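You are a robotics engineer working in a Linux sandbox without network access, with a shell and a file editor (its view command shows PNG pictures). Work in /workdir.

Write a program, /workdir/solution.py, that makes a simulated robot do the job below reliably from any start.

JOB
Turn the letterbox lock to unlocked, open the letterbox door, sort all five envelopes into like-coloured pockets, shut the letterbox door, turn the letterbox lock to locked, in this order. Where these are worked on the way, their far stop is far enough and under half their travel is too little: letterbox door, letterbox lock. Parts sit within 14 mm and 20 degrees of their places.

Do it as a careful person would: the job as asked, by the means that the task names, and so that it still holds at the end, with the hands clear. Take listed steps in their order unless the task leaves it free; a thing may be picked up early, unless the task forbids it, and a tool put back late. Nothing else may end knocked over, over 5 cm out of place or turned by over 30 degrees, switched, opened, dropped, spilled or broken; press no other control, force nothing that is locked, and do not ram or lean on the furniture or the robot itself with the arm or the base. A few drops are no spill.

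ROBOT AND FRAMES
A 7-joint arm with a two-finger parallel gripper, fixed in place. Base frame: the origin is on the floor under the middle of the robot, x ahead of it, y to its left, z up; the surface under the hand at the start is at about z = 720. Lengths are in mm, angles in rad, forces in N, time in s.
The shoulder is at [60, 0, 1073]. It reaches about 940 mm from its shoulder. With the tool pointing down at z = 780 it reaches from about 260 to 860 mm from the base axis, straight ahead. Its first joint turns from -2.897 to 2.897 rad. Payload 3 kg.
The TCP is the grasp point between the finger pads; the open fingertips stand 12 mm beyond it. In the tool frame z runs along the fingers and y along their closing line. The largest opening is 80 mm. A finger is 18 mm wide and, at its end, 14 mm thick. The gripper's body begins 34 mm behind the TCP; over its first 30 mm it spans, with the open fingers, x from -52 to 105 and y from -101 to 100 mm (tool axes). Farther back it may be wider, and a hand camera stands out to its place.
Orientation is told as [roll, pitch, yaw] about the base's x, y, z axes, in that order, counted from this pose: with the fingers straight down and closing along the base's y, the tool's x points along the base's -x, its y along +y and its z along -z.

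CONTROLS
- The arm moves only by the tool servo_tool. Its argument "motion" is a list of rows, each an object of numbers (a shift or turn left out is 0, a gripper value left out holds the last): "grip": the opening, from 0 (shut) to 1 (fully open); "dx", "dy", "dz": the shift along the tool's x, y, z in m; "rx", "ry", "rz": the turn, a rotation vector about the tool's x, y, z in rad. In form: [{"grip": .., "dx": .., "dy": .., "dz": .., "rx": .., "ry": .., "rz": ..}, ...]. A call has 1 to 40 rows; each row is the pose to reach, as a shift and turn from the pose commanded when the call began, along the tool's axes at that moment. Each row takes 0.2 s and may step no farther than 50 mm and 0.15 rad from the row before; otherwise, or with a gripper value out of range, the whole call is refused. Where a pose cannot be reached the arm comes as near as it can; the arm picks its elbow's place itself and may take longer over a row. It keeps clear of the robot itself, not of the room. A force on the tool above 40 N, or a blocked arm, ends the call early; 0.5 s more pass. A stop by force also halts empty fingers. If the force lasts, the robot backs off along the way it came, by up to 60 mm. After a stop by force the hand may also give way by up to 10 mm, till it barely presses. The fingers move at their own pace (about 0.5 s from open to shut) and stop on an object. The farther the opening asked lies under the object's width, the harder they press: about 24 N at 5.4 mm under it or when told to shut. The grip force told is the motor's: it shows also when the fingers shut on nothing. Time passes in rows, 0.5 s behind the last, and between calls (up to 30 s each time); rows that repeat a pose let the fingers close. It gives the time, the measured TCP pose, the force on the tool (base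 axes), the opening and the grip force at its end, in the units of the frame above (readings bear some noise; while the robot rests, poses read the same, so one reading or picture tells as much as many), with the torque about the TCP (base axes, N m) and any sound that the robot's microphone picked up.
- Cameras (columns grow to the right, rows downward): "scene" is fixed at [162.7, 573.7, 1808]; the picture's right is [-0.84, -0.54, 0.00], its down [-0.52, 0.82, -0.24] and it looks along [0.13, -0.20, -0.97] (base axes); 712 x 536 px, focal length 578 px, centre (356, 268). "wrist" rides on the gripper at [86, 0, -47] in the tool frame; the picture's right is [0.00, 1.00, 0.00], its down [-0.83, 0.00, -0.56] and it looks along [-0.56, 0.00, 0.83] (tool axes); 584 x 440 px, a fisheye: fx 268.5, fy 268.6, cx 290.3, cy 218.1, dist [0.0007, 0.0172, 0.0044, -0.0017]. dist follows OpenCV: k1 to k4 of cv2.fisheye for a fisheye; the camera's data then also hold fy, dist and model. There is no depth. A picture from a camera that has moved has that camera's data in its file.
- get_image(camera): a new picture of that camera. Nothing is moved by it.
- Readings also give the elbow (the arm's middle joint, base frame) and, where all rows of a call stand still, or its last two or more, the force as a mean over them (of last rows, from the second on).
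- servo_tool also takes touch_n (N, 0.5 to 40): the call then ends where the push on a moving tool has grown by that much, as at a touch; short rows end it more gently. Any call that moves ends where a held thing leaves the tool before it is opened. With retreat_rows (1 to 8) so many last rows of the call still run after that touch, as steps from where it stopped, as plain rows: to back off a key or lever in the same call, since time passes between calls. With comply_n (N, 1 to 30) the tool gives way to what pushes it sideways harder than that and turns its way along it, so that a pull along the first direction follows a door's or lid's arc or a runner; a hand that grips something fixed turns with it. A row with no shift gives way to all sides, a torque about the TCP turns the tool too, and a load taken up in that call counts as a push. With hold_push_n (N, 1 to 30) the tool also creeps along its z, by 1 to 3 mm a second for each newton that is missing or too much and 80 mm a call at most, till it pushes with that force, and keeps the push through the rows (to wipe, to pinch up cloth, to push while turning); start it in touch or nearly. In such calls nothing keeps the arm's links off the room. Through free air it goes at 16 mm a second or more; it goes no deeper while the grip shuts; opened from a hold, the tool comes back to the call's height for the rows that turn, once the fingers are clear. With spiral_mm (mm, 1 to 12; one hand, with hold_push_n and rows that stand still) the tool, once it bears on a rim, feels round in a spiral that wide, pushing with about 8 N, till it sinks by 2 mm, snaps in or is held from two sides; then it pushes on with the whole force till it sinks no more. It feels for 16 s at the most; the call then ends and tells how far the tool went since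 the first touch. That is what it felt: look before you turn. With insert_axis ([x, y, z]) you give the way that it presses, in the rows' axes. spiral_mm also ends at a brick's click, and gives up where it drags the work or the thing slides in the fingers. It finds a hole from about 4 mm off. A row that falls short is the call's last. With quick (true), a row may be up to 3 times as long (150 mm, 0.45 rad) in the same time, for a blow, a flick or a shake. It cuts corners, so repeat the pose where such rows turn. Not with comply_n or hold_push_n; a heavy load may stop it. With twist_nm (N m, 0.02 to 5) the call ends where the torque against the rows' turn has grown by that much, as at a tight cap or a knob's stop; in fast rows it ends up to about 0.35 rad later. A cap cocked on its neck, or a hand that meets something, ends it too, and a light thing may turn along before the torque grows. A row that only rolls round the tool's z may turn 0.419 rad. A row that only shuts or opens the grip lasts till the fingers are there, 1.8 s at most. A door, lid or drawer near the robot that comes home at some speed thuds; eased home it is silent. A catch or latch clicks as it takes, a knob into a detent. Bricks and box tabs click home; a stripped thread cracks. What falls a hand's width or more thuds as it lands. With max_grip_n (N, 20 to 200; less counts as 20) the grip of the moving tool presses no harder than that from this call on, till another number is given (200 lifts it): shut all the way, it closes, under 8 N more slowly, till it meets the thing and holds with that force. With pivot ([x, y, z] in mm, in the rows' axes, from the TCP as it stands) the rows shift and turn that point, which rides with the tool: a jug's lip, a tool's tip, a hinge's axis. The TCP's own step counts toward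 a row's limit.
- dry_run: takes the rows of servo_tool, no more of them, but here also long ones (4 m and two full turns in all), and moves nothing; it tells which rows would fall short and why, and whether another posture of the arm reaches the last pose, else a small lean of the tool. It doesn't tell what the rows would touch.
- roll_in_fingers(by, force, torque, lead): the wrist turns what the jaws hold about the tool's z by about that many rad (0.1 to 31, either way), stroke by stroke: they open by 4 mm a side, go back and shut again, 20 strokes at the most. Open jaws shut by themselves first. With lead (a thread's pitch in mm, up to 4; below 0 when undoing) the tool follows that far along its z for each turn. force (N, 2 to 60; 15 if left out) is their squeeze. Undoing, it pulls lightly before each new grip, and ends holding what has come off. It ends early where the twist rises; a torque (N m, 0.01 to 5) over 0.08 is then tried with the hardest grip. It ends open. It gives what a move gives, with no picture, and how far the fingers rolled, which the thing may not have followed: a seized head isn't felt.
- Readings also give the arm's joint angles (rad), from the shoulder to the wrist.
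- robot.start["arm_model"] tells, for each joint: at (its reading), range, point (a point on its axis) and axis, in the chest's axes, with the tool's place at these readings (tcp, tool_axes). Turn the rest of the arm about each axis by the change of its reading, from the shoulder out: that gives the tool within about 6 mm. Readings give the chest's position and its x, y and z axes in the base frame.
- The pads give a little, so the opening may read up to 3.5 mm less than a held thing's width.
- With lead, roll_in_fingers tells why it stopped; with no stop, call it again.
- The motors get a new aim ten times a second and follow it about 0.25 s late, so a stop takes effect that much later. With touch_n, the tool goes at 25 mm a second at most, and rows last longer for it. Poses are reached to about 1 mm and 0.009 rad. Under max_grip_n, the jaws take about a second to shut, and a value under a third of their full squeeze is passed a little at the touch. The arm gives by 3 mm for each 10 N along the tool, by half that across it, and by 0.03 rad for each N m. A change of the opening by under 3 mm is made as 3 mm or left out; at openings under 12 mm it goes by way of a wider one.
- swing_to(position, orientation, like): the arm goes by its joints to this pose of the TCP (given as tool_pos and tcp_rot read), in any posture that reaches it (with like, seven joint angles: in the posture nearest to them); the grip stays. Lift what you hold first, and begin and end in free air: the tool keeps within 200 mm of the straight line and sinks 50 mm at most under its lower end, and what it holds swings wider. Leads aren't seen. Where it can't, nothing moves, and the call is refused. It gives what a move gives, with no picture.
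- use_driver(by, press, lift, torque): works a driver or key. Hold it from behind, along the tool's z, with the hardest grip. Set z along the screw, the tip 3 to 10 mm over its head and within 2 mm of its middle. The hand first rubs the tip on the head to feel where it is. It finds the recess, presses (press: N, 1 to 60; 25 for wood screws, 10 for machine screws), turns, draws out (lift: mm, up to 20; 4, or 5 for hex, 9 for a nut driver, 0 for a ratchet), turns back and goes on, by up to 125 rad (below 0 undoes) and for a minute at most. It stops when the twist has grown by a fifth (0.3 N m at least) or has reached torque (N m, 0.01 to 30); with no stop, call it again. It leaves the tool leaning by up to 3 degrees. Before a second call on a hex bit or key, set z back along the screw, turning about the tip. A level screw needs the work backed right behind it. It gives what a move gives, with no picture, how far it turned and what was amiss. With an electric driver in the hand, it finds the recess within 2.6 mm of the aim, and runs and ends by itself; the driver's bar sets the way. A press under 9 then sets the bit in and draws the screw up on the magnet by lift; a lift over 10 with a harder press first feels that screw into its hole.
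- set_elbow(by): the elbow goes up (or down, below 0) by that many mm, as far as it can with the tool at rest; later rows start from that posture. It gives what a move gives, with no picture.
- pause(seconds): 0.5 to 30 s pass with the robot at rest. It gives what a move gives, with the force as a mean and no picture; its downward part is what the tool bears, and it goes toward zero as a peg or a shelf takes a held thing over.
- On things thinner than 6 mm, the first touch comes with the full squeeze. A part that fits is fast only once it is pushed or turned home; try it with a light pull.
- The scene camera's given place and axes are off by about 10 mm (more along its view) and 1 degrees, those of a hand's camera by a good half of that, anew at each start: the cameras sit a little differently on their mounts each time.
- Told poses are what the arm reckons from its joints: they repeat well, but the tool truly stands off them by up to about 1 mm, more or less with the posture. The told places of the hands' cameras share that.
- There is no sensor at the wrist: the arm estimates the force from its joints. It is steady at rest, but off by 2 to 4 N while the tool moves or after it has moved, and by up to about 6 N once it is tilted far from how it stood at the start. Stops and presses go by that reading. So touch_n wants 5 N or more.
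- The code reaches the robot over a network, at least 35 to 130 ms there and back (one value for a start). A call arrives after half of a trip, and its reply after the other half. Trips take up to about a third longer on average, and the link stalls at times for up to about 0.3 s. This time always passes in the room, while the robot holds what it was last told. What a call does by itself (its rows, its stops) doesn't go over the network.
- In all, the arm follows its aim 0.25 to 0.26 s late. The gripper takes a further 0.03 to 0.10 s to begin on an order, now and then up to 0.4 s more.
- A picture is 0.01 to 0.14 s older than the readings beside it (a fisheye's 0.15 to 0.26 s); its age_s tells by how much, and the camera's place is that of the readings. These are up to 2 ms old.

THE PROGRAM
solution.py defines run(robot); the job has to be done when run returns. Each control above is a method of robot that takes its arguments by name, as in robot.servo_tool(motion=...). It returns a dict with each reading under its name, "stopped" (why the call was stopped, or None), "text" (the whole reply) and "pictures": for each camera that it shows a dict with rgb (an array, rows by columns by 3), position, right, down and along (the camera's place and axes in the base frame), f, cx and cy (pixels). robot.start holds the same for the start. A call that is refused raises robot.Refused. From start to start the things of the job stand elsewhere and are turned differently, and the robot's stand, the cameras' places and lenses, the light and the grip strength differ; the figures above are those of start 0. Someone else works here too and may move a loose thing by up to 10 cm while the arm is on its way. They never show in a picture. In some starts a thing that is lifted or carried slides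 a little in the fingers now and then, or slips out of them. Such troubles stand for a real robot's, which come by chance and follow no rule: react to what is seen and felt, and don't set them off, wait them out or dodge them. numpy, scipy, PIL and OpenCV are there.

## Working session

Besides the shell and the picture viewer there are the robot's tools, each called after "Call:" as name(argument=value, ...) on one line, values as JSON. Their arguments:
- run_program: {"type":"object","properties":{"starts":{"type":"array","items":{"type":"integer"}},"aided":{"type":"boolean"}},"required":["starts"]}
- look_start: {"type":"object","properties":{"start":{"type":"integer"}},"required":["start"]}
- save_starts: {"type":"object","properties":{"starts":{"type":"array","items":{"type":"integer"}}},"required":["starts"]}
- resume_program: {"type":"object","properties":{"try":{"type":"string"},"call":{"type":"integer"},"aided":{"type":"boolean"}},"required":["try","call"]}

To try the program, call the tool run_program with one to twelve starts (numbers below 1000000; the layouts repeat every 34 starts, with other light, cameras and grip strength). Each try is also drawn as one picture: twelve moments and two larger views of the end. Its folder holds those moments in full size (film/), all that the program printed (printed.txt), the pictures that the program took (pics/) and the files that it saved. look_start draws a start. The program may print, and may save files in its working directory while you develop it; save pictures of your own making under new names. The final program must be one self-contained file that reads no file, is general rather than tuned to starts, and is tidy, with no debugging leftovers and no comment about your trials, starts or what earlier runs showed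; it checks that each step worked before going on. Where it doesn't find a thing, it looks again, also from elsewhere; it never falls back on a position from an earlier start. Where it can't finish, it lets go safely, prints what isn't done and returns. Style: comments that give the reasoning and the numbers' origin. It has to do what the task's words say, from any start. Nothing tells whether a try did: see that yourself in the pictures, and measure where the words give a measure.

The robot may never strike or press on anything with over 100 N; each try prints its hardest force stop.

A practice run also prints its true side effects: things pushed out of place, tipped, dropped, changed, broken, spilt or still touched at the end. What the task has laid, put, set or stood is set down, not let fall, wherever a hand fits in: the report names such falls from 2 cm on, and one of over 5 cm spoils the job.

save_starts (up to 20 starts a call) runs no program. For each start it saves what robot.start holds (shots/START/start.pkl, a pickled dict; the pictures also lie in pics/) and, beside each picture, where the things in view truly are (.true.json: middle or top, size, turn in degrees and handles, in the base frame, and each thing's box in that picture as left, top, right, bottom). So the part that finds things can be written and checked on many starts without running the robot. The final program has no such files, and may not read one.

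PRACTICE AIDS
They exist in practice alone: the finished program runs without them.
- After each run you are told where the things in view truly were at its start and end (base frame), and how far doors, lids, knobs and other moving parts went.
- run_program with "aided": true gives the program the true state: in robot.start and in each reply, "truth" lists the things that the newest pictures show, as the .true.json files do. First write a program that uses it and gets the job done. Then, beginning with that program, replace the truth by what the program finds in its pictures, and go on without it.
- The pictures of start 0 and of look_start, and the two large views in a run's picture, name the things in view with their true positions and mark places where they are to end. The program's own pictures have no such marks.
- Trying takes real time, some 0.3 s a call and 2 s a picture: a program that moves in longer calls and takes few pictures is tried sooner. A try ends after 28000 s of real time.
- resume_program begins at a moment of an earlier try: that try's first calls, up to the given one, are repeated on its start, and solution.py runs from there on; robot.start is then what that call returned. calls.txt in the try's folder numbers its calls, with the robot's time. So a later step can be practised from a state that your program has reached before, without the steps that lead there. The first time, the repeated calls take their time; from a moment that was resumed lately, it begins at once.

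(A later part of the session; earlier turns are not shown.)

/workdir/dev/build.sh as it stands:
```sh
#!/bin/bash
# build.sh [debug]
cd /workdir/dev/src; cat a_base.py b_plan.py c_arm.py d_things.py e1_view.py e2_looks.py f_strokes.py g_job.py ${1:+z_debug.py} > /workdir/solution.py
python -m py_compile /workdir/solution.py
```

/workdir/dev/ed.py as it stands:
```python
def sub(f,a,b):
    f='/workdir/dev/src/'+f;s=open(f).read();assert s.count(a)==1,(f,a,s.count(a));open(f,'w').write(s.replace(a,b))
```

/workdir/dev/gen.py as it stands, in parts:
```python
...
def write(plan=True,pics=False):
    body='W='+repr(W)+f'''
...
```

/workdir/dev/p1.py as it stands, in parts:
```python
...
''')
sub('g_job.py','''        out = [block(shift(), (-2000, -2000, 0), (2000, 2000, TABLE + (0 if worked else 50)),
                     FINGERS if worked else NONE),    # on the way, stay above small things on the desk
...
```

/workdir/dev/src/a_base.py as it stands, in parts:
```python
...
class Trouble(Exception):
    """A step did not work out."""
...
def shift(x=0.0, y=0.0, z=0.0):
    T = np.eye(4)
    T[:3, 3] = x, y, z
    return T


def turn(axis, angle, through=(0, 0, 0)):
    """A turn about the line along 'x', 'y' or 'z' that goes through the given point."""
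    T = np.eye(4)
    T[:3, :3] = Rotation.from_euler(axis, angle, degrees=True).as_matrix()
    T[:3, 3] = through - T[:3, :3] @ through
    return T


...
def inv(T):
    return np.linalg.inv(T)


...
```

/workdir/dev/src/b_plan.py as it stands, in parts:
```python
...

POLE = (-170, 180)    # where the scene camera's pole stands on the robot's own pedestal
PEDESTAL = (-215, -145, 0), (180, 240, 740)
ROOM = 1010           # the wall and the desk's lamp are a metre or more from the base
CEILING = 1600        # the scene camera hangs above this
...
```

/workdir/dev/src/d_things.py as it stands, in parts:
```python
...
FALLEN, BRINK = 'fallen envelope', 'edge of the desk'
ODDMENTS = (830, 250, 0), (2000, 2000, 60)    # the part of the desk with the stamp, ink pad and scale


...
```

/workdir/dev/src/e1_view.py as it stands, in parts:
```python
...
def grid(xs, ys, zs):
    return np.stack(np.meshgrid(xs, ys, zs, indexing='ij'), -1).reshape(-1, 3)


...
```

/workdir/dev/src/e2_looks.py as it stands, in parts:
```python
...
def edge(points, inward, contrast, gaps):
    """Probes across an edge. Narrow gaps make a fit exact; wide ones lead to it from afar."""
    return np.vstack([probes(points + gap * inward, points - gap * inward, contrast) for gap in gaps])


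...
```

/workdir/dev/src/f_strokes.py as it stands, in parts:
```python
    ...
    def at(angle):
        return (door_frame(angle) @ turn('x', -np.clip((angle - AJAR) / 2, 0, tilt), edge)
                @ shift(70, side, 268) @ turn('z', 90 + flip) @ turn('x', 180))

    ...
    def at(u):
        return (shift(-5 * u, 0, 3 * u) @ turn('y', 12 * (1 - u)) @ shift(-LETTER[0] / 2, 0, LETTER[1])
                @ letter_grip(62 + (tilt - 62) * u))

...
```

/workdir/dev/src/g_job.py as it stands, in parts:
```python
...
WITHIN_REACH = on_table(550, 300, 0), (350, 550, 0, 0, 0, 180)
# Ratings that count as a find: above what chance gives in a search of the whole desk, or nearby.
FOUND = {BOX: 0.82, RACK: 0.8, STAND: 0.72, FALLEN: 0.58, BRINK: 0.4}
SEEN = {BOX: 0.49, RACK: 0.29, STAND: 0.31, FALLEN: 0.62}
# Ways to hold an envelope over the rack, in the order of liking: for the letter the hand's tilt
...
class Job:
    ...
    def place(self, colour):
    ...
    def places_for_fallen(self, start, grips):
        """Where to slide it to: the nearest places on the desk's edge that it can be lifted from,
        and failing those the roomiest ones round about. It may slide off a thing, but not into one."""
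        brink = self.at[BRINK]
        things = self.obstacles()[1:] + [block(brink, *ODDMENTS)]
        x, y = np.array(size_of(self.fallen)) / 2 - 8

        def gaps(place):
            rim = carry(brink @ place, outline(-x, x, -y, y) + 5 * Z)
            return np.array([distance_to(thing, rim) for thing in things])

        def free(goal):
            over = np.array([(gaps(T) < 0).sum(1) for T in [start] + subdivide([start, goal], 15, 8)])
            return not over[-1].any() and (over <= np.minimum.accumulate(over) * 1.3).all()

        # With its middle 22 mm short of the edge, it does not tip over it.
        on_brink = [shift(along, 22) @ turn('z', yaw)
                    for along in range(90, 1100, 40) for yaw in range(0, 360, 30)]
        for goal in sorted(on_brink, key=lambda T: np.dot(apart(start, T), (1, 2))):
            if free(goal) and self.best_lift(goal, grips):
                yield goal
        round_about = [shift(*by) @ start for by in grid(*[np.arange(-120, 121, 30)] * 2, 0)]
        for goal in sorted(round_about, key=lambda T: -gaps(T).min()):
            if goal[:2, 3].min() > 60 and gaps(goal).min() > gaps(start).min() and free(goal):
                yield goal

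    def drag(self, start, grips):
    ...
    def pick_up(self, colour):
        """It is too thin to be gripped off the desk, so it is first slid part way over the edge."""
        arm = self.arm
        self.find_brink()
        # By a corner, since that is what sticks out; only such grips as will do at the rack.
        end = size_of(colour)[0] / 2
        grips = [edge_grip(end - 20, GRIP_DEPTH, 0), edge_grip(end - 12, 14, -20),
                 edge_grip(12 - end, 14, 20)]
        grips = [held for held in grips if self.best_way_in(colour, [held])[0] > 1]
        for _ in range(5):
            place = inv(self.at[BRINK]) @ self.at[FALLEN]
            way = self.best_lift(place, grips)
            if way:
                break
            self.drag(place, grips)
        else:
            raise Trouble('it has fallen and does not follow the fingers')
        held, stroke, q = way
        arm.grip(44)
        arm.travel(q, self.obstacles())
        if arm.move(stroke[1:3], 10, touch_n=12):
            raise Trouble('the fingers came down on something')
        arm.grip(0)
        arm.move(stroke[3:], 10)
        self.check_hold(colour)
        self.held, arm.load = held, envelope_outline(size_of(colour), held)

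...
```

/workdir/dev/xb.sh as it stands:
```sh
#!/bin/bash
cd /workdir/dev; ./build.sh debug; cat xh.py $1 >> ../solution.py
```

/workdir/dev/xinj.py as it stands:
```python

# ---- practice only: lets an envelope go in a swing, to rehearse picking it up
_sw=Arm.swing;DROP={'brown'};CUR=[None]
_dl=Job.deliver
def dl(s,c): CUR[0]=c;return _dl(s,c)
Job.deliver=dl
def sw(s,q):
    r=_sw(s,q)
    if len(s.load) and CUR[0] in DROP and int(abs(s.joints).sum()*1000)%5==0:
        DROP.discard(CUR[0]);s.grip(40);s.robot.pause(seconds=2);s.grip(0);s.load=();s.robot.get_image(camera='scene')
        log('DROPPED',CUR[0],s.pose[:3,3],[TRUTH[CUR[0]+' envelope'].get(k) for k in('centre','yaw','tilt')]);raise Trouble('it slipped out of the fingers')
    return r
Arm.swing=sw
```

View /workdir/runs/066_start59/film.png

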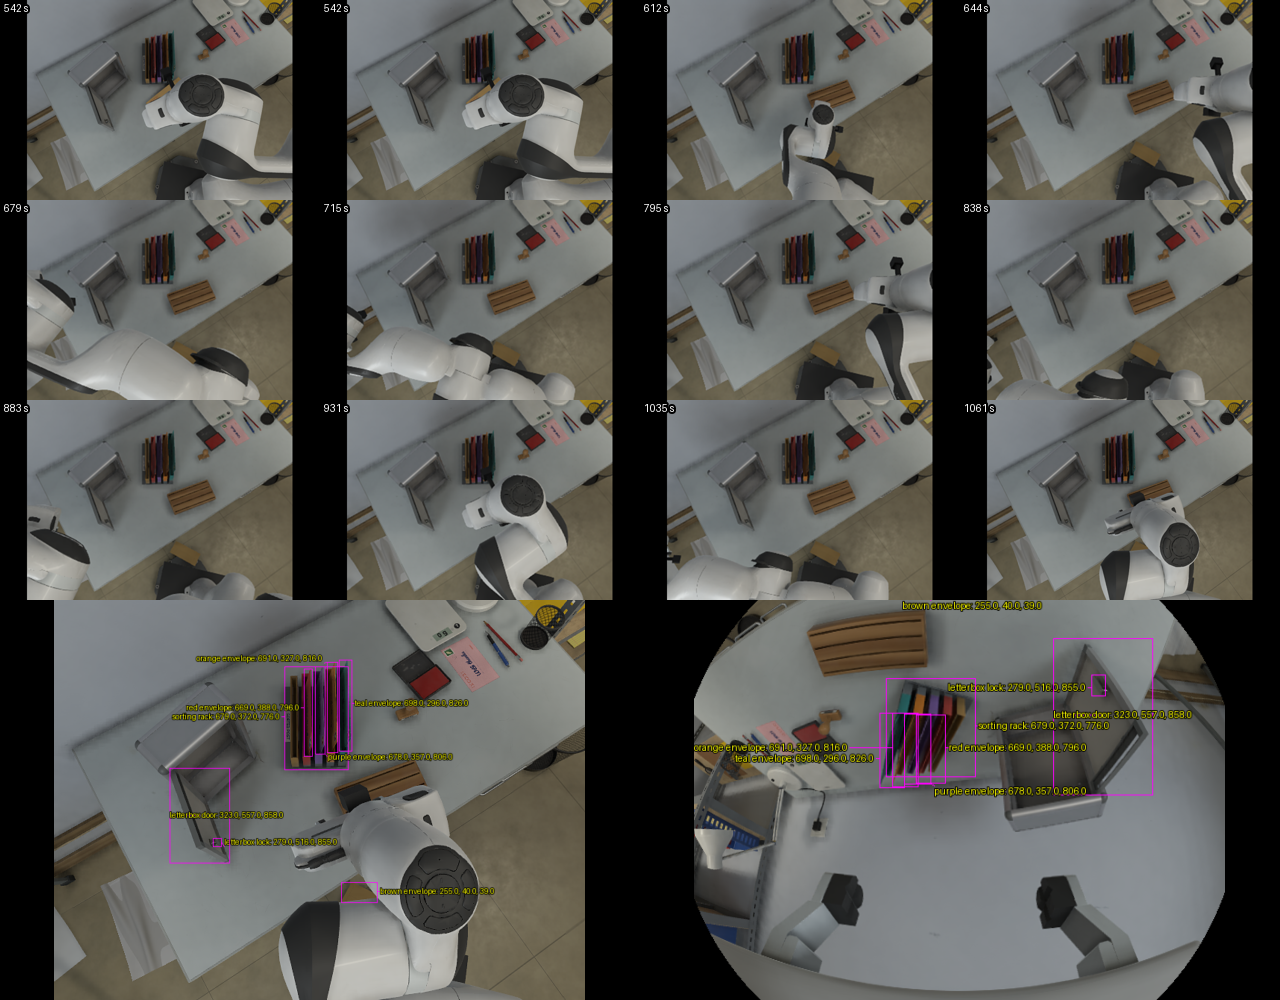

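```bash
cd /workdir/dev; PYTHONPATH=. python - <<'E'
from ed import sub
sub('g_job.py',"""        # With its middle 22 mm short of the edge, it does not tip over it.
        on_brink = [shift(along, 22) @ turn('z', yaw)
                    for along in range(90, 1100, 40) for yaw in range(0, 360, 30)]
""","""        # With its middle 22 mm short of the edge, it does not tip over it. One that lies on a thing
        # is not taken there in one go: it may slip under the fingers as it comes down.
        on_brink = [shift(along, 22) @ turn('z', yaw) for along in range(90, 1100, 40)
                    for yaw in range(0, 360, 30) if gaps(start).min() > 0]
""")
sub('g_job.py',"grid(*[np.arange(-120, 121, 30)] * 2, 0)]","grid(*[np.arange(-180, 181, 30)] * 2, 0)]")
sub('g_job.py',"""            place = inv(self.at[BRINK]) @ self.at[FALLEN]
""","""            place = inv(self.at[BRINK]) @ self.at[FALLEN]
            if place[:2, 3].min() < 0:
                raise Trouble('it is not on the desk')
""")
E
python - <<'E'
s=open('/workdir/dev/src/g_job.py').read()
old=s[s.index("        on_brink = [shift(along, 22)"):s.index("        for goal in sorted(on_brink")]
new="""        spots = range(90, 1100, 40) if gaps(start).min() > 0 else ()
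        on_brink = [shift(along, 22) @ turn('z', yaw) for along in spots for yaw in range(0, 360, 30)]
"""
open('/workdir/dev/src/g_job.py','w').write(s.replace(old,new))
E
sed -n '/def places_for_fallen/,/def drag/p' src/g_job.py; ./xb.sh xa.py
```

```text
    def places_for_fallen(self, start, grips):
        """Where to slide it to: the nearest places on the desk's edge that it can be lifted from,
        and failing those the roomiest ones round about. It may slide off a thing, but not into one."""
        brink = self.at[BRINK]
        things = self.obstacles()[1:] + [block(brink, *ODDMENTS)]
        x, y = np.array(size_of(self.fallen)) / 2 - 8

        def gaps(place):
            rim = carry(brink @ place, outline(-x, x, -y, y) + 5 * Z)
            return np.array([distance_to(thing, rim) for thing in things])

        def free(goal):
            over = np.array([(gaps(T) < 0).sum(1) for T in [start] + subdivide([start, goal], 15, 8)])
            return not over[-1].any() and (over <= np.minimum.accumulate(over) * 1.3).all()

        # With its middle 22 mm short of the edge, it does not tip over it. One that lies on a thing
        # is not taken there in one go: it may slip under the fingers as it comes down.
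        spots = range(90, 1100, 40) if gaps(start).min() > 0 else ()
        on_brink = [shift(along, 22) @ turn('z', yaw) for along in spots for yaw in range(0, 360, 30)]
        for goal in sorted(on_brink, key=lambda T: np.dot(apart(start, T), (1, 2))):
            if free(goal) and self.best_lift(goal, grips):
                yield goal
        round_about = [shift(*by) @ start for by in grid(*[np.arange(-180, 181, 30)] * 2, 0)]
        for goal in sorted(round_about, key=lambda T: -gaps(T).min()):
            if goal[:2, 3].min() > 60 and gaps(goal).min() > gaps(start).min() and free(goal):
                yield goal

    def drag(self, start, grips):
```

Call:
resume_program(try="059_start59", call=330, aided=true)

```text
start 59: the program ran to its end; ended at 740 s after 79 calls; force stops 0; side effects: none; picture: runs/067_start59/film.png
truly, at the start (base frame, mm): letterbox lock middle [527.0, 535.0, 863.0], turned to 0.0 degrees (shut 0.0, open 90.0); letterbox door middle [466.0, 564.0, 858.0], turned to 0.0 degrees (shut 0.0, open 112.0); sorting rack middle [679.0, 372.0, 776.0], turned -166.0 degrees; red envelope middle [536.0, 158.0, 781.0], turned -56.0 degrees; purple envelope middle [483.0, 123.0, 781.0], turned -56.0 degrees; orange envelope middle [562.0, 176.0, 781.0], turned -56.0 degrees; teal envelope middle [509.0, 141.0, 781.0], turned -56.0 degrees; letter stand middle [520.0, 148.0, 738.0], turned -56.0 degrees; rubber stamp middle [778.0, 121.0, 759.0], turned -57.0 degrees
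truly, at the end (base frame, mm): letterbox lock middle [279.0, 516.0, 855.0], turned to 89.2 degrees (shut 0.0, open 90.0); letterbox door middle [323.0, 557.0, 858.0], turned to 111.9 degrees (shut 0.0, open 112.0); sorting rack middle [679.0, 372.0, 776.0], turned -166.0 degrees; brown envelope middle [666.0, 418.0, 791.0], turned -166.0 degrees; red envelope middle [669.0, 388.0, 796.0], turned -166.0 degrees; purple envelope middle [678.0, 357.0, 806.0], turned -166.0 degrees; orange envelope middle [691.0, 327.0, 816.0], turned -166.0 degrees; teal envelope middle [698.0, 296.0, 826.0], turned -166.0 degrees; letterbox middle [488.0, 601.0, 866.0], turned -32.0 degrees; letter stand middle [518.0, 147.0, 738.0], turned -56.0 degrees; rubber stamp middle [778.0, 121.0, 759.0], turned -57.0 degrees
truly, parts that move: letterbox lock turns from 0 (shut) to 90 (open) degrees: 0 at the start, 0 to 89.2 on the way, 89.2 at the end; letterbox door turns from 0 (shut) to 112 (open) degrees: 0 at the start, 0 to 111.9 on the way, 111.9 at the end
None
```

```bash
cd /workdir/dev; rm -rf src_old14pre; cp -r src src_old14
./xb.sh xinj.py
```

```text
(no output)
```

Call:
run_program(starts=[40,42,44,46,48,50,52,55], aided=true)

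```text
start 40: the program ran to its end; ended at 851 s after 531 calls; force stops 0; side effects: letter on the floor; picture: runs/068_start40/film.png
truly, at the start (base frame, mm): letterbox door middle [318.0, 712.0, 858.0], turned to 0.0 degrees (shut 0.0, open 112.0); sorting rack middle [603.0, 531.0, 776.0], turned -19.0 degrees; red envelope middle [422.0, 410.0, 781.0], turned -32.0 degrees; purple envelope middle [387.0, 356.0, 781.0], turned -32.0 degrees; orange envelope middle [439.0, 437.0, 781.0], turned -32.0 degrees; teal envelope middle [404.0, 383.0, 781.0], turned -32.0 degrees; letter stand middle [411.0, 394.0, 738.0], turned -32.0 degrees
truly, at the end (base frame, mm): letterbox lock middle [339.0, 660.0, 863.0], turned to 0.3 degrees (shut 0.0, open 90.0); letterbox door middle [316.0, 723.0, 858.0], turned to 0.0 degrees (shut 0.0, open 112.0); sorting rack middle [603.0, 531.0, 776.0], turned -19.0 degrees; brown envelope middle [68.0, 423.0, 0.0], turned 174.0 degrees; red envelope middle [594.0, 506.0, 796.0], turned -19.0 degrees; purple envelope middle [607.0, 535.0, 806.0], turned -19.0 degrees; orange envelope middle [612.0, 567.0, 816.0], turned -19.0 degrees; teal envelope middle [625.0, 597.0, 826.0], turned -19.0 degrees; black key middle [322.0, 664.0, 863.0], turned 14.0 degrees; letterbox middle [360.0, 734.0, 866.0], turned -76.0 degrees; letter stand middle [413.0, 397.0, 738.0], turned -32.0 degrees
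truly, parts that move: letterbox door turns from 0 (shut) to 112 (open) degrees: 0 at the start, 0 to 112 on the way, 0 at the end; letterbox lock turns from 0 (shut) to 90 (open) degrees: 0 at the start, 0 to 89 on the way, 0.3 at the end
Not done: sort the brown envelope (it was lost on the way).

start 42: the program ran to its end; ended at 1122 s after 639 calls; force stops 0; side effects: none; picture: runs/068_start42/film.png
truly, at the start (base frame, mm): letterbox lock middle [323.0, 505.0, 863.0], turned to 0.0 degrees (shut 0.0, open 90.0); letterbox door middle [260.0, 529.0, 858.0], turned to 0.0 degrees (shut 0.0, open 112.0); sorting rack middle [561.0, 373.0, 776.0], turned -62.0 degrees; brown envelope middle [291.0, 572.0, 832.0], turned -117.0 degrees; red envelope middle [426.0, 196.0, 781.0], turned -70.0 degrees; purple envelope middle [366.0, 174.0, 781.0], turned -70.0 degrees; orange envelope middle [456.0, 207.0, 781.0], turned -70.0 degrees; teal envelope middle [396.0, 185.0, 781.0], turned -70.0 degrees; black key middle [308.0, 495.0, 863.0], turned 63.0 degrees; letterbox middle [281.0, 569.0, 866.0], turned -27.0 degrees; letter stand middle [408.0, 189.0, 738.0], turned -70.0 degrees
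truly, at the end (base frame, mm): letterbox lock middle [327.0, 509.0, 863.0], turned to 0.4 degrees (shut 0.0, open 90.0); letterbox door middle [263.0, 531.0, 858.0], turned to 0.0 degrees (shut 0.0, open 112.0); sorting rack middle [561.0, 373.0, 776.0], turned -62.0 degrees; brown envelope middle [861.0, 390.0, 720.0], turned -18.0 degrees; red envelope middle [500.0, 235.0, 744.0], turned -63.0 degrees; purple envelope middle [566.0, 377.0, 806.0], turned -62.0 degrees; orange envelope middle [594.0, 392.0, 817.0], turned -62.0 degrees; teal envelope middle [622.0, 408.0, 826.0], turned -62.0 degrees; black key middle [312.0, 498.0, 863.0], turned 64.0 degrees; letterbox middle [283.0, 571.0, 866.0], turned -26.0 degrees; letter stand middle [406.0, 189.0, 738.0], turned -71.0 degrees
truly, parts that move: letterbox lock turns from 0 (shut) to 90 (open) degrees: 0 at the start, 0 to 89.5 on the way, 0.4 at the end; letterbox door turns from 0 (shut) to 112 (open) degrees: 0 at the start, 0 to 112 on the way, 0 at the end
Not done: sort the red envelope (it was lost on the way).
Not done: sort the brown envelope (it has fallen where it can not be slid to the edge of the desk).

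start 44: the program ran to its end; ended at 1034 s after 622 calls; force stops 0; side effects: letter on the floor; picture: runs/068_start44/film.png
truly, at the start (base frame, mm): letterbox lock middle [479.0, 475.0, 863.0], turned to 0.0 degrees (shut 0.0, open 90.0); letterbox door middle [416.0, 499.0, 858.0], turned to 0.0 degrees (shut 0.0, open 112.0); sorting rack middle [659.0, 374.0, 776.0], turned -128.0 degrees; red envelope middle [469.0, 211.0, 781.0], turned -61.0 degrees; purple envelope middle [413.0, 180.0, 781.0], turned -61.0 degrees; orange envelope middle [497.0, 227.0, 781.0], turned -61.0 degrees; teal envelope middle [441.0, 196.0, 781.0], turned -61.0 degrees; letter stand middle [452.0, 202.0, 738.0], turned -61.0 degrees; black key middle [465.0, 464.0, 863.0], turned 62.0 degrees; rubber stamp middle [778.0, 121.0, 759.0], turned -57.0 degrees; letterbox middle [437.0, 539.0, 866.0], turned -28.0 degrees
truly, at the end (base frame, mm): letterbox lock middle [485.0, 480.0, 863.0], turned to 3.3 degrees (shut 0.0, open 90.0); letterbox door middle [422.0, 502.0, 858.0], turned to 0.0 degrees (shut 0.0, open 112.0); sorting rack middle [659.0, 374.0, 776.0], turned -128.0 degrees; red envelope middle [639.0, 393.0, 796.0], turned -128.0 degrees; purple envelope middle [666.0, 375.0, 806.0], turned -128.0 degrees; orange envelope middle [687.0, 350.0, 816.0], turned 52.0 degrees; teal envelope middle [714.0, 332.0, 826.0], turned -128.0 degrees; black key middle [471.0, 469.0, 863.0], turned 64.0 degrees; letterbox middle [441.0, 542.0, 866.0], turned -25.0 degrees; letter stand middle [453.0, 202.0, 738.0], turned -60.0 degrees
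truly, parts that move: letterbox lock turns from 0 (shut) to 90 (open) degrees: 0 at the start, 0 to 87.5 on the way, 3.3 at the end; letterbox door turns from 0 (shut) to 112 (open) degrees: 0 at the start, 0 to 112 on the way, 0 at the end
Not done: sort the brown envelope (it was lost on the way).

start 46: the program ran to its end; ended at 887 s after 490 calls; force stops 0; side effects: none; picture: runs/068_start46/film.png
truly, at the start (base frame, mm): letterbox lock middle [436.0, 492.0, 863.0], turned to 0.0 degrees (shut 0.0, open 90.0); letterbox door middle [395.0, 545.0, 858.0], turned to 0.0 degrees (shut 0.0, open 112.0); sorting rack middle [679.0, 413.0, 776.0], turned 71.0 degrees; red envelope middle [533.0, 246.0, 781.0], turned -44.0 degrees; purple envelope middle [488.0, 200.0, 781.0], turned -44.0 degrees; orange envelope middle [555.0, 269.0, 781.0], turned -44.0 degrees; teal envelope middle [511.0, 223.0, 781.0], turned -44.0 degrees; letter stand middle [520.0, 232.0, 738.0], turned -44.0 degrees; black key middle [419.0, 491.0, 863.0], turned 32.0 degrees
truly, at the end (base frame, mm): letterbox lock middle [436.0, 496.0, 863.0], turned to 0.4 degrees (shut 0.0, open 90.0); letterbox door middle [395.0, 549.0, 858.0], turned to 0.1 degrees (shut 0.0, open 112.0); sorting rack middle [679.0, 413.0, 776.0], turned 71.0 degrees; brown envelope middle [347.0, 532.0, 732.0], turned -152.0 degrees; red envelope middle [705.0, 407.0, 796.0], turned -109.0 degrees; purple envelope middle [675.0, 418.0, 807.0], turned -108.0 degrees; orange envelope middle [643.0, 422.0, 816.0], turned 71.0 degrees; teal envelope middle [614.0, 437.0, 826.0], turned -109.0 degrees; black key middle [418.0, 495.0, 863.0], turned 32.0 degrees; letterbox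 middle [433.0, 573.0, 866.0], turned -58.0 degrees; letter stand middle [521.0, 233.0, 738.0], turned -44.0 degrees
truly, parts that move: letterbox lock turns from 0 (shut) to 90 (open) degrees: 0 at the start, 0 to 89.2 on the way, 0.4 at the end; letterbox door turns from 0 (shut) to 112 (open) degrees: 0 at the start, 0 to 112 on the way, 0.1 at the end
Not done: sort the brown envelope (it has fallen where it can not be slid to the edge of the desk).

start 48: the program ran to its end; ended at 774 s after 434 calls; force stops 0; side effects: none; picture: runs/068_start48/film.png
truly, at the start (base frame, mm): letterbox door middle [364.0, 607.0, 858.0], turned to 0.0 degrees (shut 0.0, open 112.0); sorting rack middle [630.0, 433.0, 776.0], turned -119.0 degrees; red envelope middle [402.0, 282.0, 781.0], turned -71.0 degrees; purple envelope middle [341.0, 261.0, 781.0], turned -71.0 degrees; orange envelope middle [432.0, 292.0, 781.0], turned -71.0 degrees; teal envelope middle [371.0, 271.0, 781.0], turned -71.0 degrees; letterbox middle [372.0, 651.0, 866.0], turned -11.0 degrees; black key middle [420.0, 587.0, 863.0], turned 79.0 degrees
truly, at the end (base frame, mm): letterbox lock middle [435.0, 605.0, 863.0], turned to 2.8 degrees (shut 0.0, open 90.0); letterbox door middle [368.0, 609.0, 858.0], turned to 0.2 degrees (shut 0.0, open 112.0); sorting rack middle [630.0, 433.0, 776.0], turned -119.0 degrees; brown envelope middle [579.0, 465.0, 791.0], turned 61.0 degrees; red envelope middle [606.0, 445.0, 796.0], turned -119.0 degrees; purple envelope middle [637.0, 434.0, 806.0], turned -119.0 degrees; orange envelope middle [664.0, 417.0, 816.0], turned -119.0 degrees; teal envelope middle [692.0, 402.0, 826.0], turned -119.0 degrees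; black key middle [424.0, 591.0, 863.0], turned 81.0 degrees; letterbox middle [375.0, 653.0, 866.0], turned -9.0 degrees; letter stand middle [386.0, 276.0, 738.0], turned -71.0 degrees
truly, parts that move: letterbox door turns from 0 (shut) to 112 (open) degrees: 0 at the start, 0 to 112 on the way, 0.2 at the end; letterbox lock turns from 0 (shut) to 90 (open) degrees: 0 at the start, 0 to 87 on the way, 2.8 at the end; letter scale tare button slides from 0 (shut) to 2 (open) mm: -0 at the start, -0 to -0 on the way, -0 at the end

start 50: the program ran to its end; ended at 867 s after 485 calls; force stops 0; side effects: none; picture: runs/068_start50/film.png
truly, at the start (base frame, mm): letterbox door middle [415.0, 617.0, 858.0], turned to 0.0 degrees (shut 0.0, open 112.0); sorting rack middle [637.0, 446.0, 776.0], turned 106.0 degrees; red envelope middle [441.0, 254.0, 781.0], turned -55.0 degrees; purple envelope middle [388.0, 217.0, 781.0], turned -55.0 degrees; orange envelope middle [467.0, 272.0, 781.0], turned -55.0 degrees; teal envelope middle [415.0, 235.0, 781.0], turned -55.0 degrees; black key middle [456.0, 574.0, 863.0], turned 52.0 degrees; letter stand middle [425.0, 242.0, 738.0], turned -55.0 degrees; letterbox middle [442.0, 652.0, 866.0], turned -38.0 degrees
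truly, at the end (base frame, mm): letterbox lock middle [466.0, 583.0, 863.0], turned to 1.0 degrees (shut 0.0, open 90.0); letterbox door middle [410.0, 620.0, 858.0], turned to 0.1 degrees (shut 0.0, open 112.0); sorting rack middle [637.0, 446.0, 776.0], turned 106.0 degrees; brown envelope middle [694.0, 466.0, 791.0], turned 106.0 degrees; red envelope middle [654.0, 448.0, 797.0], turned -74.0 degrees; purple envelope middle [632.0, 445.0, 806.0], turned -74.0 degrees; orange envelope middle [601.0, 436.0, 816.0], turned -74.0 degrees; teal envelope middle [570.0, 428.0, 826.0], turned -74.0 degrees; black key middle [450.0, 576.0, 863.0], turned 50.0 degrees; letterbox middle [438.0, 655.0, 866.0], turned -40.0 degrees; letter stand middle [424.0, 241.0, 738.0], turned -54.0 degrees
truly, parts that move: letterbox door turns from 0 (shut) to 112 (open) degrees: 0 at the start, 0 to 112 on the way, 0.1 at the end; letterbox lock turns from 0 (shut) to 90 (open) degrees: 0 at the start, 0 to 89.2 on the way, 1 at the end

start 52: the program ran to its end; ended at 944 s after 494 calls; force stops 1, the hardest at 40 N; side effects: none; picture: runs/068_start52/film.png
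truly, at the start (base frame, mm): letterbox door middle [371.0, 567.0, 858.0], turned to 0.0 degrees (shut 0.0, open 112.0); sorting rack middle [655.0, 502.0, 776.0], turned -127.0 degrees; red envelope middle [428.0, 322.0, 781.0], turned -54.0 degrees; purple envelope middle [376.0, 284.0, 781.0], turned -54.0 degrees; orange envelope middle [454.0, 340.0, 781.0], turned -54.0 degrees; teal envelope middle [402.0, 303.0, 781.0], turned -54.0 degrees
truly, at the end (base frame, mm): letterbox lock middle [442.0, 557.0, 863.0], turned to 1.5 degrees (shut 0.0, open 90.0); letterbox door middle [376.0, 570.0, 858.0], turned to 0.0 degrees (shut 0.0, open 112.0); sorting rack middle [655.0, 502.0, 776.0], turned -127.0 degrees; brown envelope middle [605.0, 535.0, 791.0], turned 53.0 degrees; red envelope middle [634.0, 519.0, 796.0], turned -127.0 degrees; purple envelope middle [658.0, 497.0, 806.0], turned -127.0 degrees; orange envelope middle [687.0, 483.0, 816.0], turned -127.0 degrees; teal envelope middle [710.0, 460.0, 826.0], turned -127.0 degrees; black key middle [429.0, 544.0, 863.0], turned 72.0 degrees; letterbox middle [389.0, 612.0, 866.0], turned -17.0 degrees; letter stand middle [414.0, 311.0, 738.0], turned -55.0 degrees
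truly, parts that move: letterbox door turns from 0 (shut) to 112 (open) degrees: 0 at the start, 0 to 112 on the way, 0 at the end; letterbox lock turns from 0 (shut) to 90 (open) degrees: 0 at the start, 0 to 88.4 on the way, 1.5 at the end; letter scale tare button slides from 0 (shut) to 2 (open) mm: -0 at the start, -0 to -0 on the way, -0 at the end; middle drawer slides from 0 (shut) to 380 (open) mm: 0 at the start, 0 to 0 on the way, 0 at the end; top drawer slides from 0 (shut) to 380 (open) mm: 0 at the start, 0 to 0 on the way, 0 at the end

start 55: the program ran to its end; ended at 836 s after 518 calls; force stops 0; side effects: none; picture: runs/068_start55/film.png
truly, at the start (base frame, mm): letterbox door middle [382.0, 579.0, 858.0], turned to 0.0 degrees (shut 0.0, open 112.0); sorting rack middle [639.0, 422.0, 776.0], turned 34.0 degrees; red envelope middle [427.0, 268.0, 781.0], turned -64.0 degrees; purple envelope middle [370.0, 240.0, 781.0], turned -64.0 degrees; orange envelope middle [456.0, 282.0, 781.0], turned -64.0 degrees; teal envelope middle [399.0, 254.0, 781.0], turned -64.0 degrees; black key middle [429.0, 542.0, 863.0], turned 61.0 degrees; letterbox middle [403.0, 618.0, 866.0], turned -29.0 degrees; letter stand middle [410.0, 259.0, 738.0], turned -64.0 degrees
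truly, at the end (base frame, mm): letterbox lock middle [441.0, 555.0, 863.0], turned to 1.1 degrees (shut 0.0, open 90.0); letterbox door middle [380.0, 582.0, 858.0], turned to 0.1 degrees (shut 0.0, open 112.0); sorting rack middle [639.0, 422.0, 776.0], turned 34.0 degrees; brown envelope middle [535.0, 282.0, 762.0], turned 127.0 degrees; red envelope middle [660.0, 404.0, 796.0], turned 34.0 degrees; purple envelope middle [639.0, 429.0, 806.0], turned -146.0 degrees; orange envelope middle [622.0, 456.0, 816.0], turned -146.0 degrees; teal envelope middle [597.0, 478.0, 826.0], turned 34.0 degrees; black key middle [427.0, 546.0, 863.0], turned 60.0 degrees; letterbox middle [402.0, 621.0, 866.0], turned -30.0 degrees; letter stand middle [410.0, 259.0, 738.0], turned -64.0 degrees
truly, parts that move: letterbox door turns from 0 (shut) to 112 (open) degrees: 0 at the start, 0 to 112 on the way, 0.1 at the end; letterbox lock turns from 0 (shut) to 90 (open) degrees: 0 at the start, 0 to 88.5 on the way, 1.1 at the end; letter scale tare button slides from 0 (shut) to 2 (open) mm: -0 at the start, -0 to -0 on the way, -0 at the end
Not done: sort the brown envelope (it has fallen where it can not be slid to the edge of the desk).
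```

```bash
cd /workdir/runs; for s in 40 42 44 46 48 50 52 55; do echo == $s; grep -E "DROPPED|STOP|TROUBLE|find_fallen (True|False)|drag from|pick_up held|find_brink d" 068_start$s/log.txt | grep -v "as much as was asked" | grep -v "fallen envelope is not seen" | cut -c1-210 | head -24; done
```

```text
== 40
DROPPED brown [163.7 435.7 998.7] [[68.0, 423.0, 0.0], 174.0, 180]
TROUBLE dl.deliver steepen_grip it slipped out of the fingers 0.72
  find_fallen False err[-808.   108.7    0. ] 135.1 [[68.0, 423.0, 0.0], 174.0, 180]
TROUBLE  sort it was lost on the way 0.52
  find_fallen False err[-808.   107.7    0. ] 136.4 [[68.0, 423.0, 0.0], 174.0, 180]
TROUBLE  sort it was lost on the way 0.52
  find_fallen False err[-808.1  109.2    0. ] 135.7 [[68.0, 423.0, 0.0], 174.0, 180]
TROUBLE  sort it was lost on the way 0.52
== 42
STOP dl.deliver.place.enter.travel.<genexpr>.sw.swing.f the held thing left the tool; the commanded pose is now the measured one [-0.4, 0.7, 1.1] [506.3, 275.2, 981.7]
TROUBLE dl.deliver.place enter it slipped out of the fingers 0.59
  find_fallen False err[362.9 275.8   0. ] 109.7 [[496.0, 235.0, 755.0], -67.0, 152]
TROUBLE  sort it was lost on the way 0.5
  find_fallen False err[362.8 274.4   0. ] 109.3 [[496.0, 235.0, 755.0], -67.0, 152]
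TROUBLE  sort it was lost on the way 0.5
  find_fallen False err[313.3 231.8   0. ] -4.0 [[496.0, 235.0, 755.0], -67.0, 152]
TROUBLE  sort it was lost on the way 0.51
DROPPED brown [ 569.9  310.8 1152.3] [[861.0, 390.0, 720.0], -18.0, 180]
TROUBLE dl.deliver steepen_grip it slipped out of the fingers 0.77
  find_fallen True err[ 2.4 -2.3  0. ] -0.1 [[861.0, 390.0, 720.0], -18.0, 180]
  find_brink d [-218.   280.3] yaw -45.3
TROUBLE pick_up drag it has fallen where it can not be slid to the edge of the desk 0.58
  find_fallen True err[ 2.8 -1.6  0. ] -0.4 [[861.0, 390.0, 720.0], -18.0, 180]
  find_brink d [-219.5  281.7] yaw -45.5
TROUBLE pick_up drag it has fallen where it can not be slid to the edge of the desk 0.58
  find_fallen True err[ 2.7 -2.   0. ] -0.0 [[861.0, 390.0, 720.0], -18.0, 180]
  find_brink d [-217.3  281.5] yaw -45.5
TROUBLE pick_up drag it has fallen where it can not be slid to the edge of the desk 0.58
== 44
DROPPED brown [ 509.6   28.6 1012.6] [[527.0, -119.0, 0.0], 108.0, 0]
TROUBLE dl.deliver.place enter it slipped out of the fingers 0.9
  find_fallen False err[ 120.7 -412.2    0. ] -140.6 [[527.0, -119.0, 0.0], 108.0, 0]
TROUBLE  sort it was lost on the way 0.5
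  find_fallen False err[ 118.9 -409.5    0. ] -139.8 [[527.0, -119.0, 0.0], 108.0, 0]
TROUBLE  sort it was lost on the way 0.51
  find_fallen False err[ 120.2 -410.     0. ] -141.8 [[527.0, -119.0, 0.0], 108.0, 0]
TROUBLE  sort it was lost on the way 0.51
== 46
DROPPED brown [ 298.5  377.9 1131.7] [[348.0, 531.0, 732.0], -153.0, 6]
TROUBLE dl.deliver steepen_grip it slipped out of the fingers 0.73
  find_fallen True err[ 2.2 -1.6  0. ] -179.1 [[348.0, 531.0, 732.0], -153.0, 6]
  find_brink d [-450.1  379. ] yaw -44.9
TROUBLE pick_up drag it has fallen where it can not be slid to the edge of the desk 0.86
  find_fallen True err[ 1.4 -2.   0. ] -179.3 [[348.0, 531.0, 732.0], -153.0, 6]
  find_brink d [-452.8  378.6] yaw -45.0
TROUBLE pick_up drag it has fallen where it can not be slid to the edge of the desk 0.86
  find_fallen True err[ 2.3 -1.3  0. ] -179.3 [[348.0, 531.0, 732.0], -153.0, 6]
  find_brink d [-449.8  378.5] yaw -45.0
TROUBLE pick_up drag it has fallen where it can not be slid to the edge of the desk 0.86
== 48
DROPPED brown [ 437.2  384.7 1042.8] [[295.0, 434.0, 740.0], 43.0, 161]
TROUBLE dl.deliver steepen_grip it slipped out of the fingers 0.74
  find_fallen True err[ 1.3 -1.   0. ] -0.2 [[295.0, 434.0, 740.0], 43.0, 161]
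  find_brink d [-549.8  332.5] yaw -45.3
  drag from [450.2 183.8] 88 to [429.7 121.3] 91
  drag from [429.7 121.3] 91 to [409.9  25.9] 91
  pick_up held [ 95.   0. -24.] op 0.6
== 50
DROPPED brown [ 290.4  345.6 1134.3] [[228.0, 389.0, 720.0], 11.0, 0]
TROUBLE dl.deliver steepen_grip it slipped out of the fingers 0.77
  find_fallen True err[-0.3  0.2  0. ] 0.5 [[228.0, 389.0, 720.0], 11.0, 0]
  find_brink d [-506.2  331. ] yaw -45.5
  drag from [388. 104.] 57 to [328.9  26.3] 89
  pick_up held [103.   0. -14.] op 0.3
== 52
DROPPED brown [ 615.    22.3 1056.3] [[581.0, 87.0, 720.0], 91.0, 0]
TROUBLE dl.deliver.place enter it slipped out of the fingers 0.84
  find_fallen True err[-0.5 -2.5  0. ] 179.2 [[581.0, 87.0, 720.0], 91.0, 0]
  find_brink d [-554.9  382.2] yaw -45.2
STOP pick_up.drag.move.f stopped in row 34: the force on the tool passed its limit at 40 N (the readings are from after the s [-1.4, -1.8, 3.2] [599.9, 96.5, 733.4]
  drag from [904.3  93. ] -45 to [889.4  22.3] -33
  pick_up held [103.   0. -14.] op 0.4
STOP dl.deliver.place.enter.travel.<genexpr>.sw.swing.f the held thing left the tool; the commanded pose is now the measured one [-1.3, -0.7, 0.4] [620.4, 158.4, 1037.3]
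TROUBLE dl.deliver.place enter it slipped out of the fingers 0.89
  find_fallen True err[0.9 1.7 0. ] -0.0 [[624.0, 171.0, 720.0], -42.0, 180]
  find_brink d [-560.   381.7] yaw -45.4
  drag from [877.2 184.5] 3 to [891.   23.6] 29
  pick_up held [103.   0. -14.] op 0.4
== 55
DROPPED brown [ 570.7  165.6 1097.3] [[535.0, 282.0, 762.0], 127.0, 136]
TROUBLE dl.deliver steepen_grip it slipped out of the fingers 0.76
  find_fallen False err[-249.1 -115.9    0. ] -179.0 [[535.0, 282.0, 762.0], 127.0, 136]
TROUBLE  sort it was lost on the way 0.48
  find_fallen True err[-13.9 -17.3   0. ] 179.7 [[535.0, 282.0, 762.0], 127.0, 136]
  find_brink d [-554.9  331.7] yaw -44.9
TROUBLE pick_up drag it has fallen where it can not be slid to the edge of the desk 0.81
  find_fallen True err[-12.4 -16.5   0. ] -179.7 [[535.0, 282.0, 762.0], 127.0, 136]
  find_brink d [-557.6  331.1] yaw -45.1
TROUBLE pick_up drag it has fallen where it can not be slid to the edge of the desk 0.81
```

```bash
cd /workdir/dev; PYTHONPATH=. python - <<'E'
from ed import sub
sub('b_plan.py',"""POLE = (-170, 180)    # where the scene camera's pole stands on the robot's own pedestal
PEDESTAL = (-215, -145, 0), (180, 240, 740)
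""","""PEDESTAL = (-215, -145, 0), (180, 240, 740)    # corners of the robot's own stand, as the cameras show it
POLE = (-170, 180)    # where the scene camera's pole stands on that
""")
sub('d_things.py',"""ODDMENTS = (830, 250, 0), (2000, 2000, 60)    # the part of the desk with the stamp, ink pad and scale
""","""ODDMENTS = (830, 250, 0), (2000, 2000, 60)    # its part with the stamp, ink pad and scale: kept out of
""")
sub('g_job.py',"""# Ratings that count as a find: above what chance gives in a search of the whole desk, or nearby.
""","""# Ratings that count as a find: above what chance gives in a search of the whole desk, or nearby.
# A plain oblong is easily mistaken from afar, so a fallen envelope has to pass both.
""")
sub('g_job.py',"""    def drag(self, start, grips):
        arm = self.arm
""","""    def drag(self, start, grips):
        \"\"\"Slides it to the first such place that the arm can reach, and sees where it has got to.\"\"\"
        arm = self.arm
""")
E
./build.sh; cp ../solution.py solution_u4.py; rm -rf src_old14; cp -r src src_old14; cd ..; wc -l solution.py; awk 'length>110{print FNR": "length}' solution.py; grep -nE "open\(|pickle|truth|TRUTH|log\(|imwrite|debug|trial|\brun [0-9]|start [0-9]|TODO" solution.py; grep -n "print(" solution.py; python -m pyflakes solution.py 2>&1 | head; python - <<'E'
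import ast,re
s=open('/workdir/solution.py').read();t=ast.parse(s)
names=[n.name for n in ast.walk(t) if isinstance(n,(ast.FunctionDef,ast.ClassDef))]+[x.id for n in t.body if isinstance(n,ast.Assign) for tt in n.targets for x in ast.walk(tt) if isinstance(x,ast.Name)]
print('unused:',[n for n in names if len(re.findall(r'\b'+n+r'\b',s))<2])
E
```

```text
1686 solution.py
520:        r, g, b = np.log(cv2.GaussianBlur(self.rgb, (0, 0), 0.6) + 8).transpose(2, 0, 1)
1682:            print('Not done: %s (%s).' % (what, reason))
1685:                print('Not begun: %s.' % (', '.join(later[0] for later in steps[n + 1:]) or 'nothing'))
python3.13: No module named pyflakes
unused: []
```

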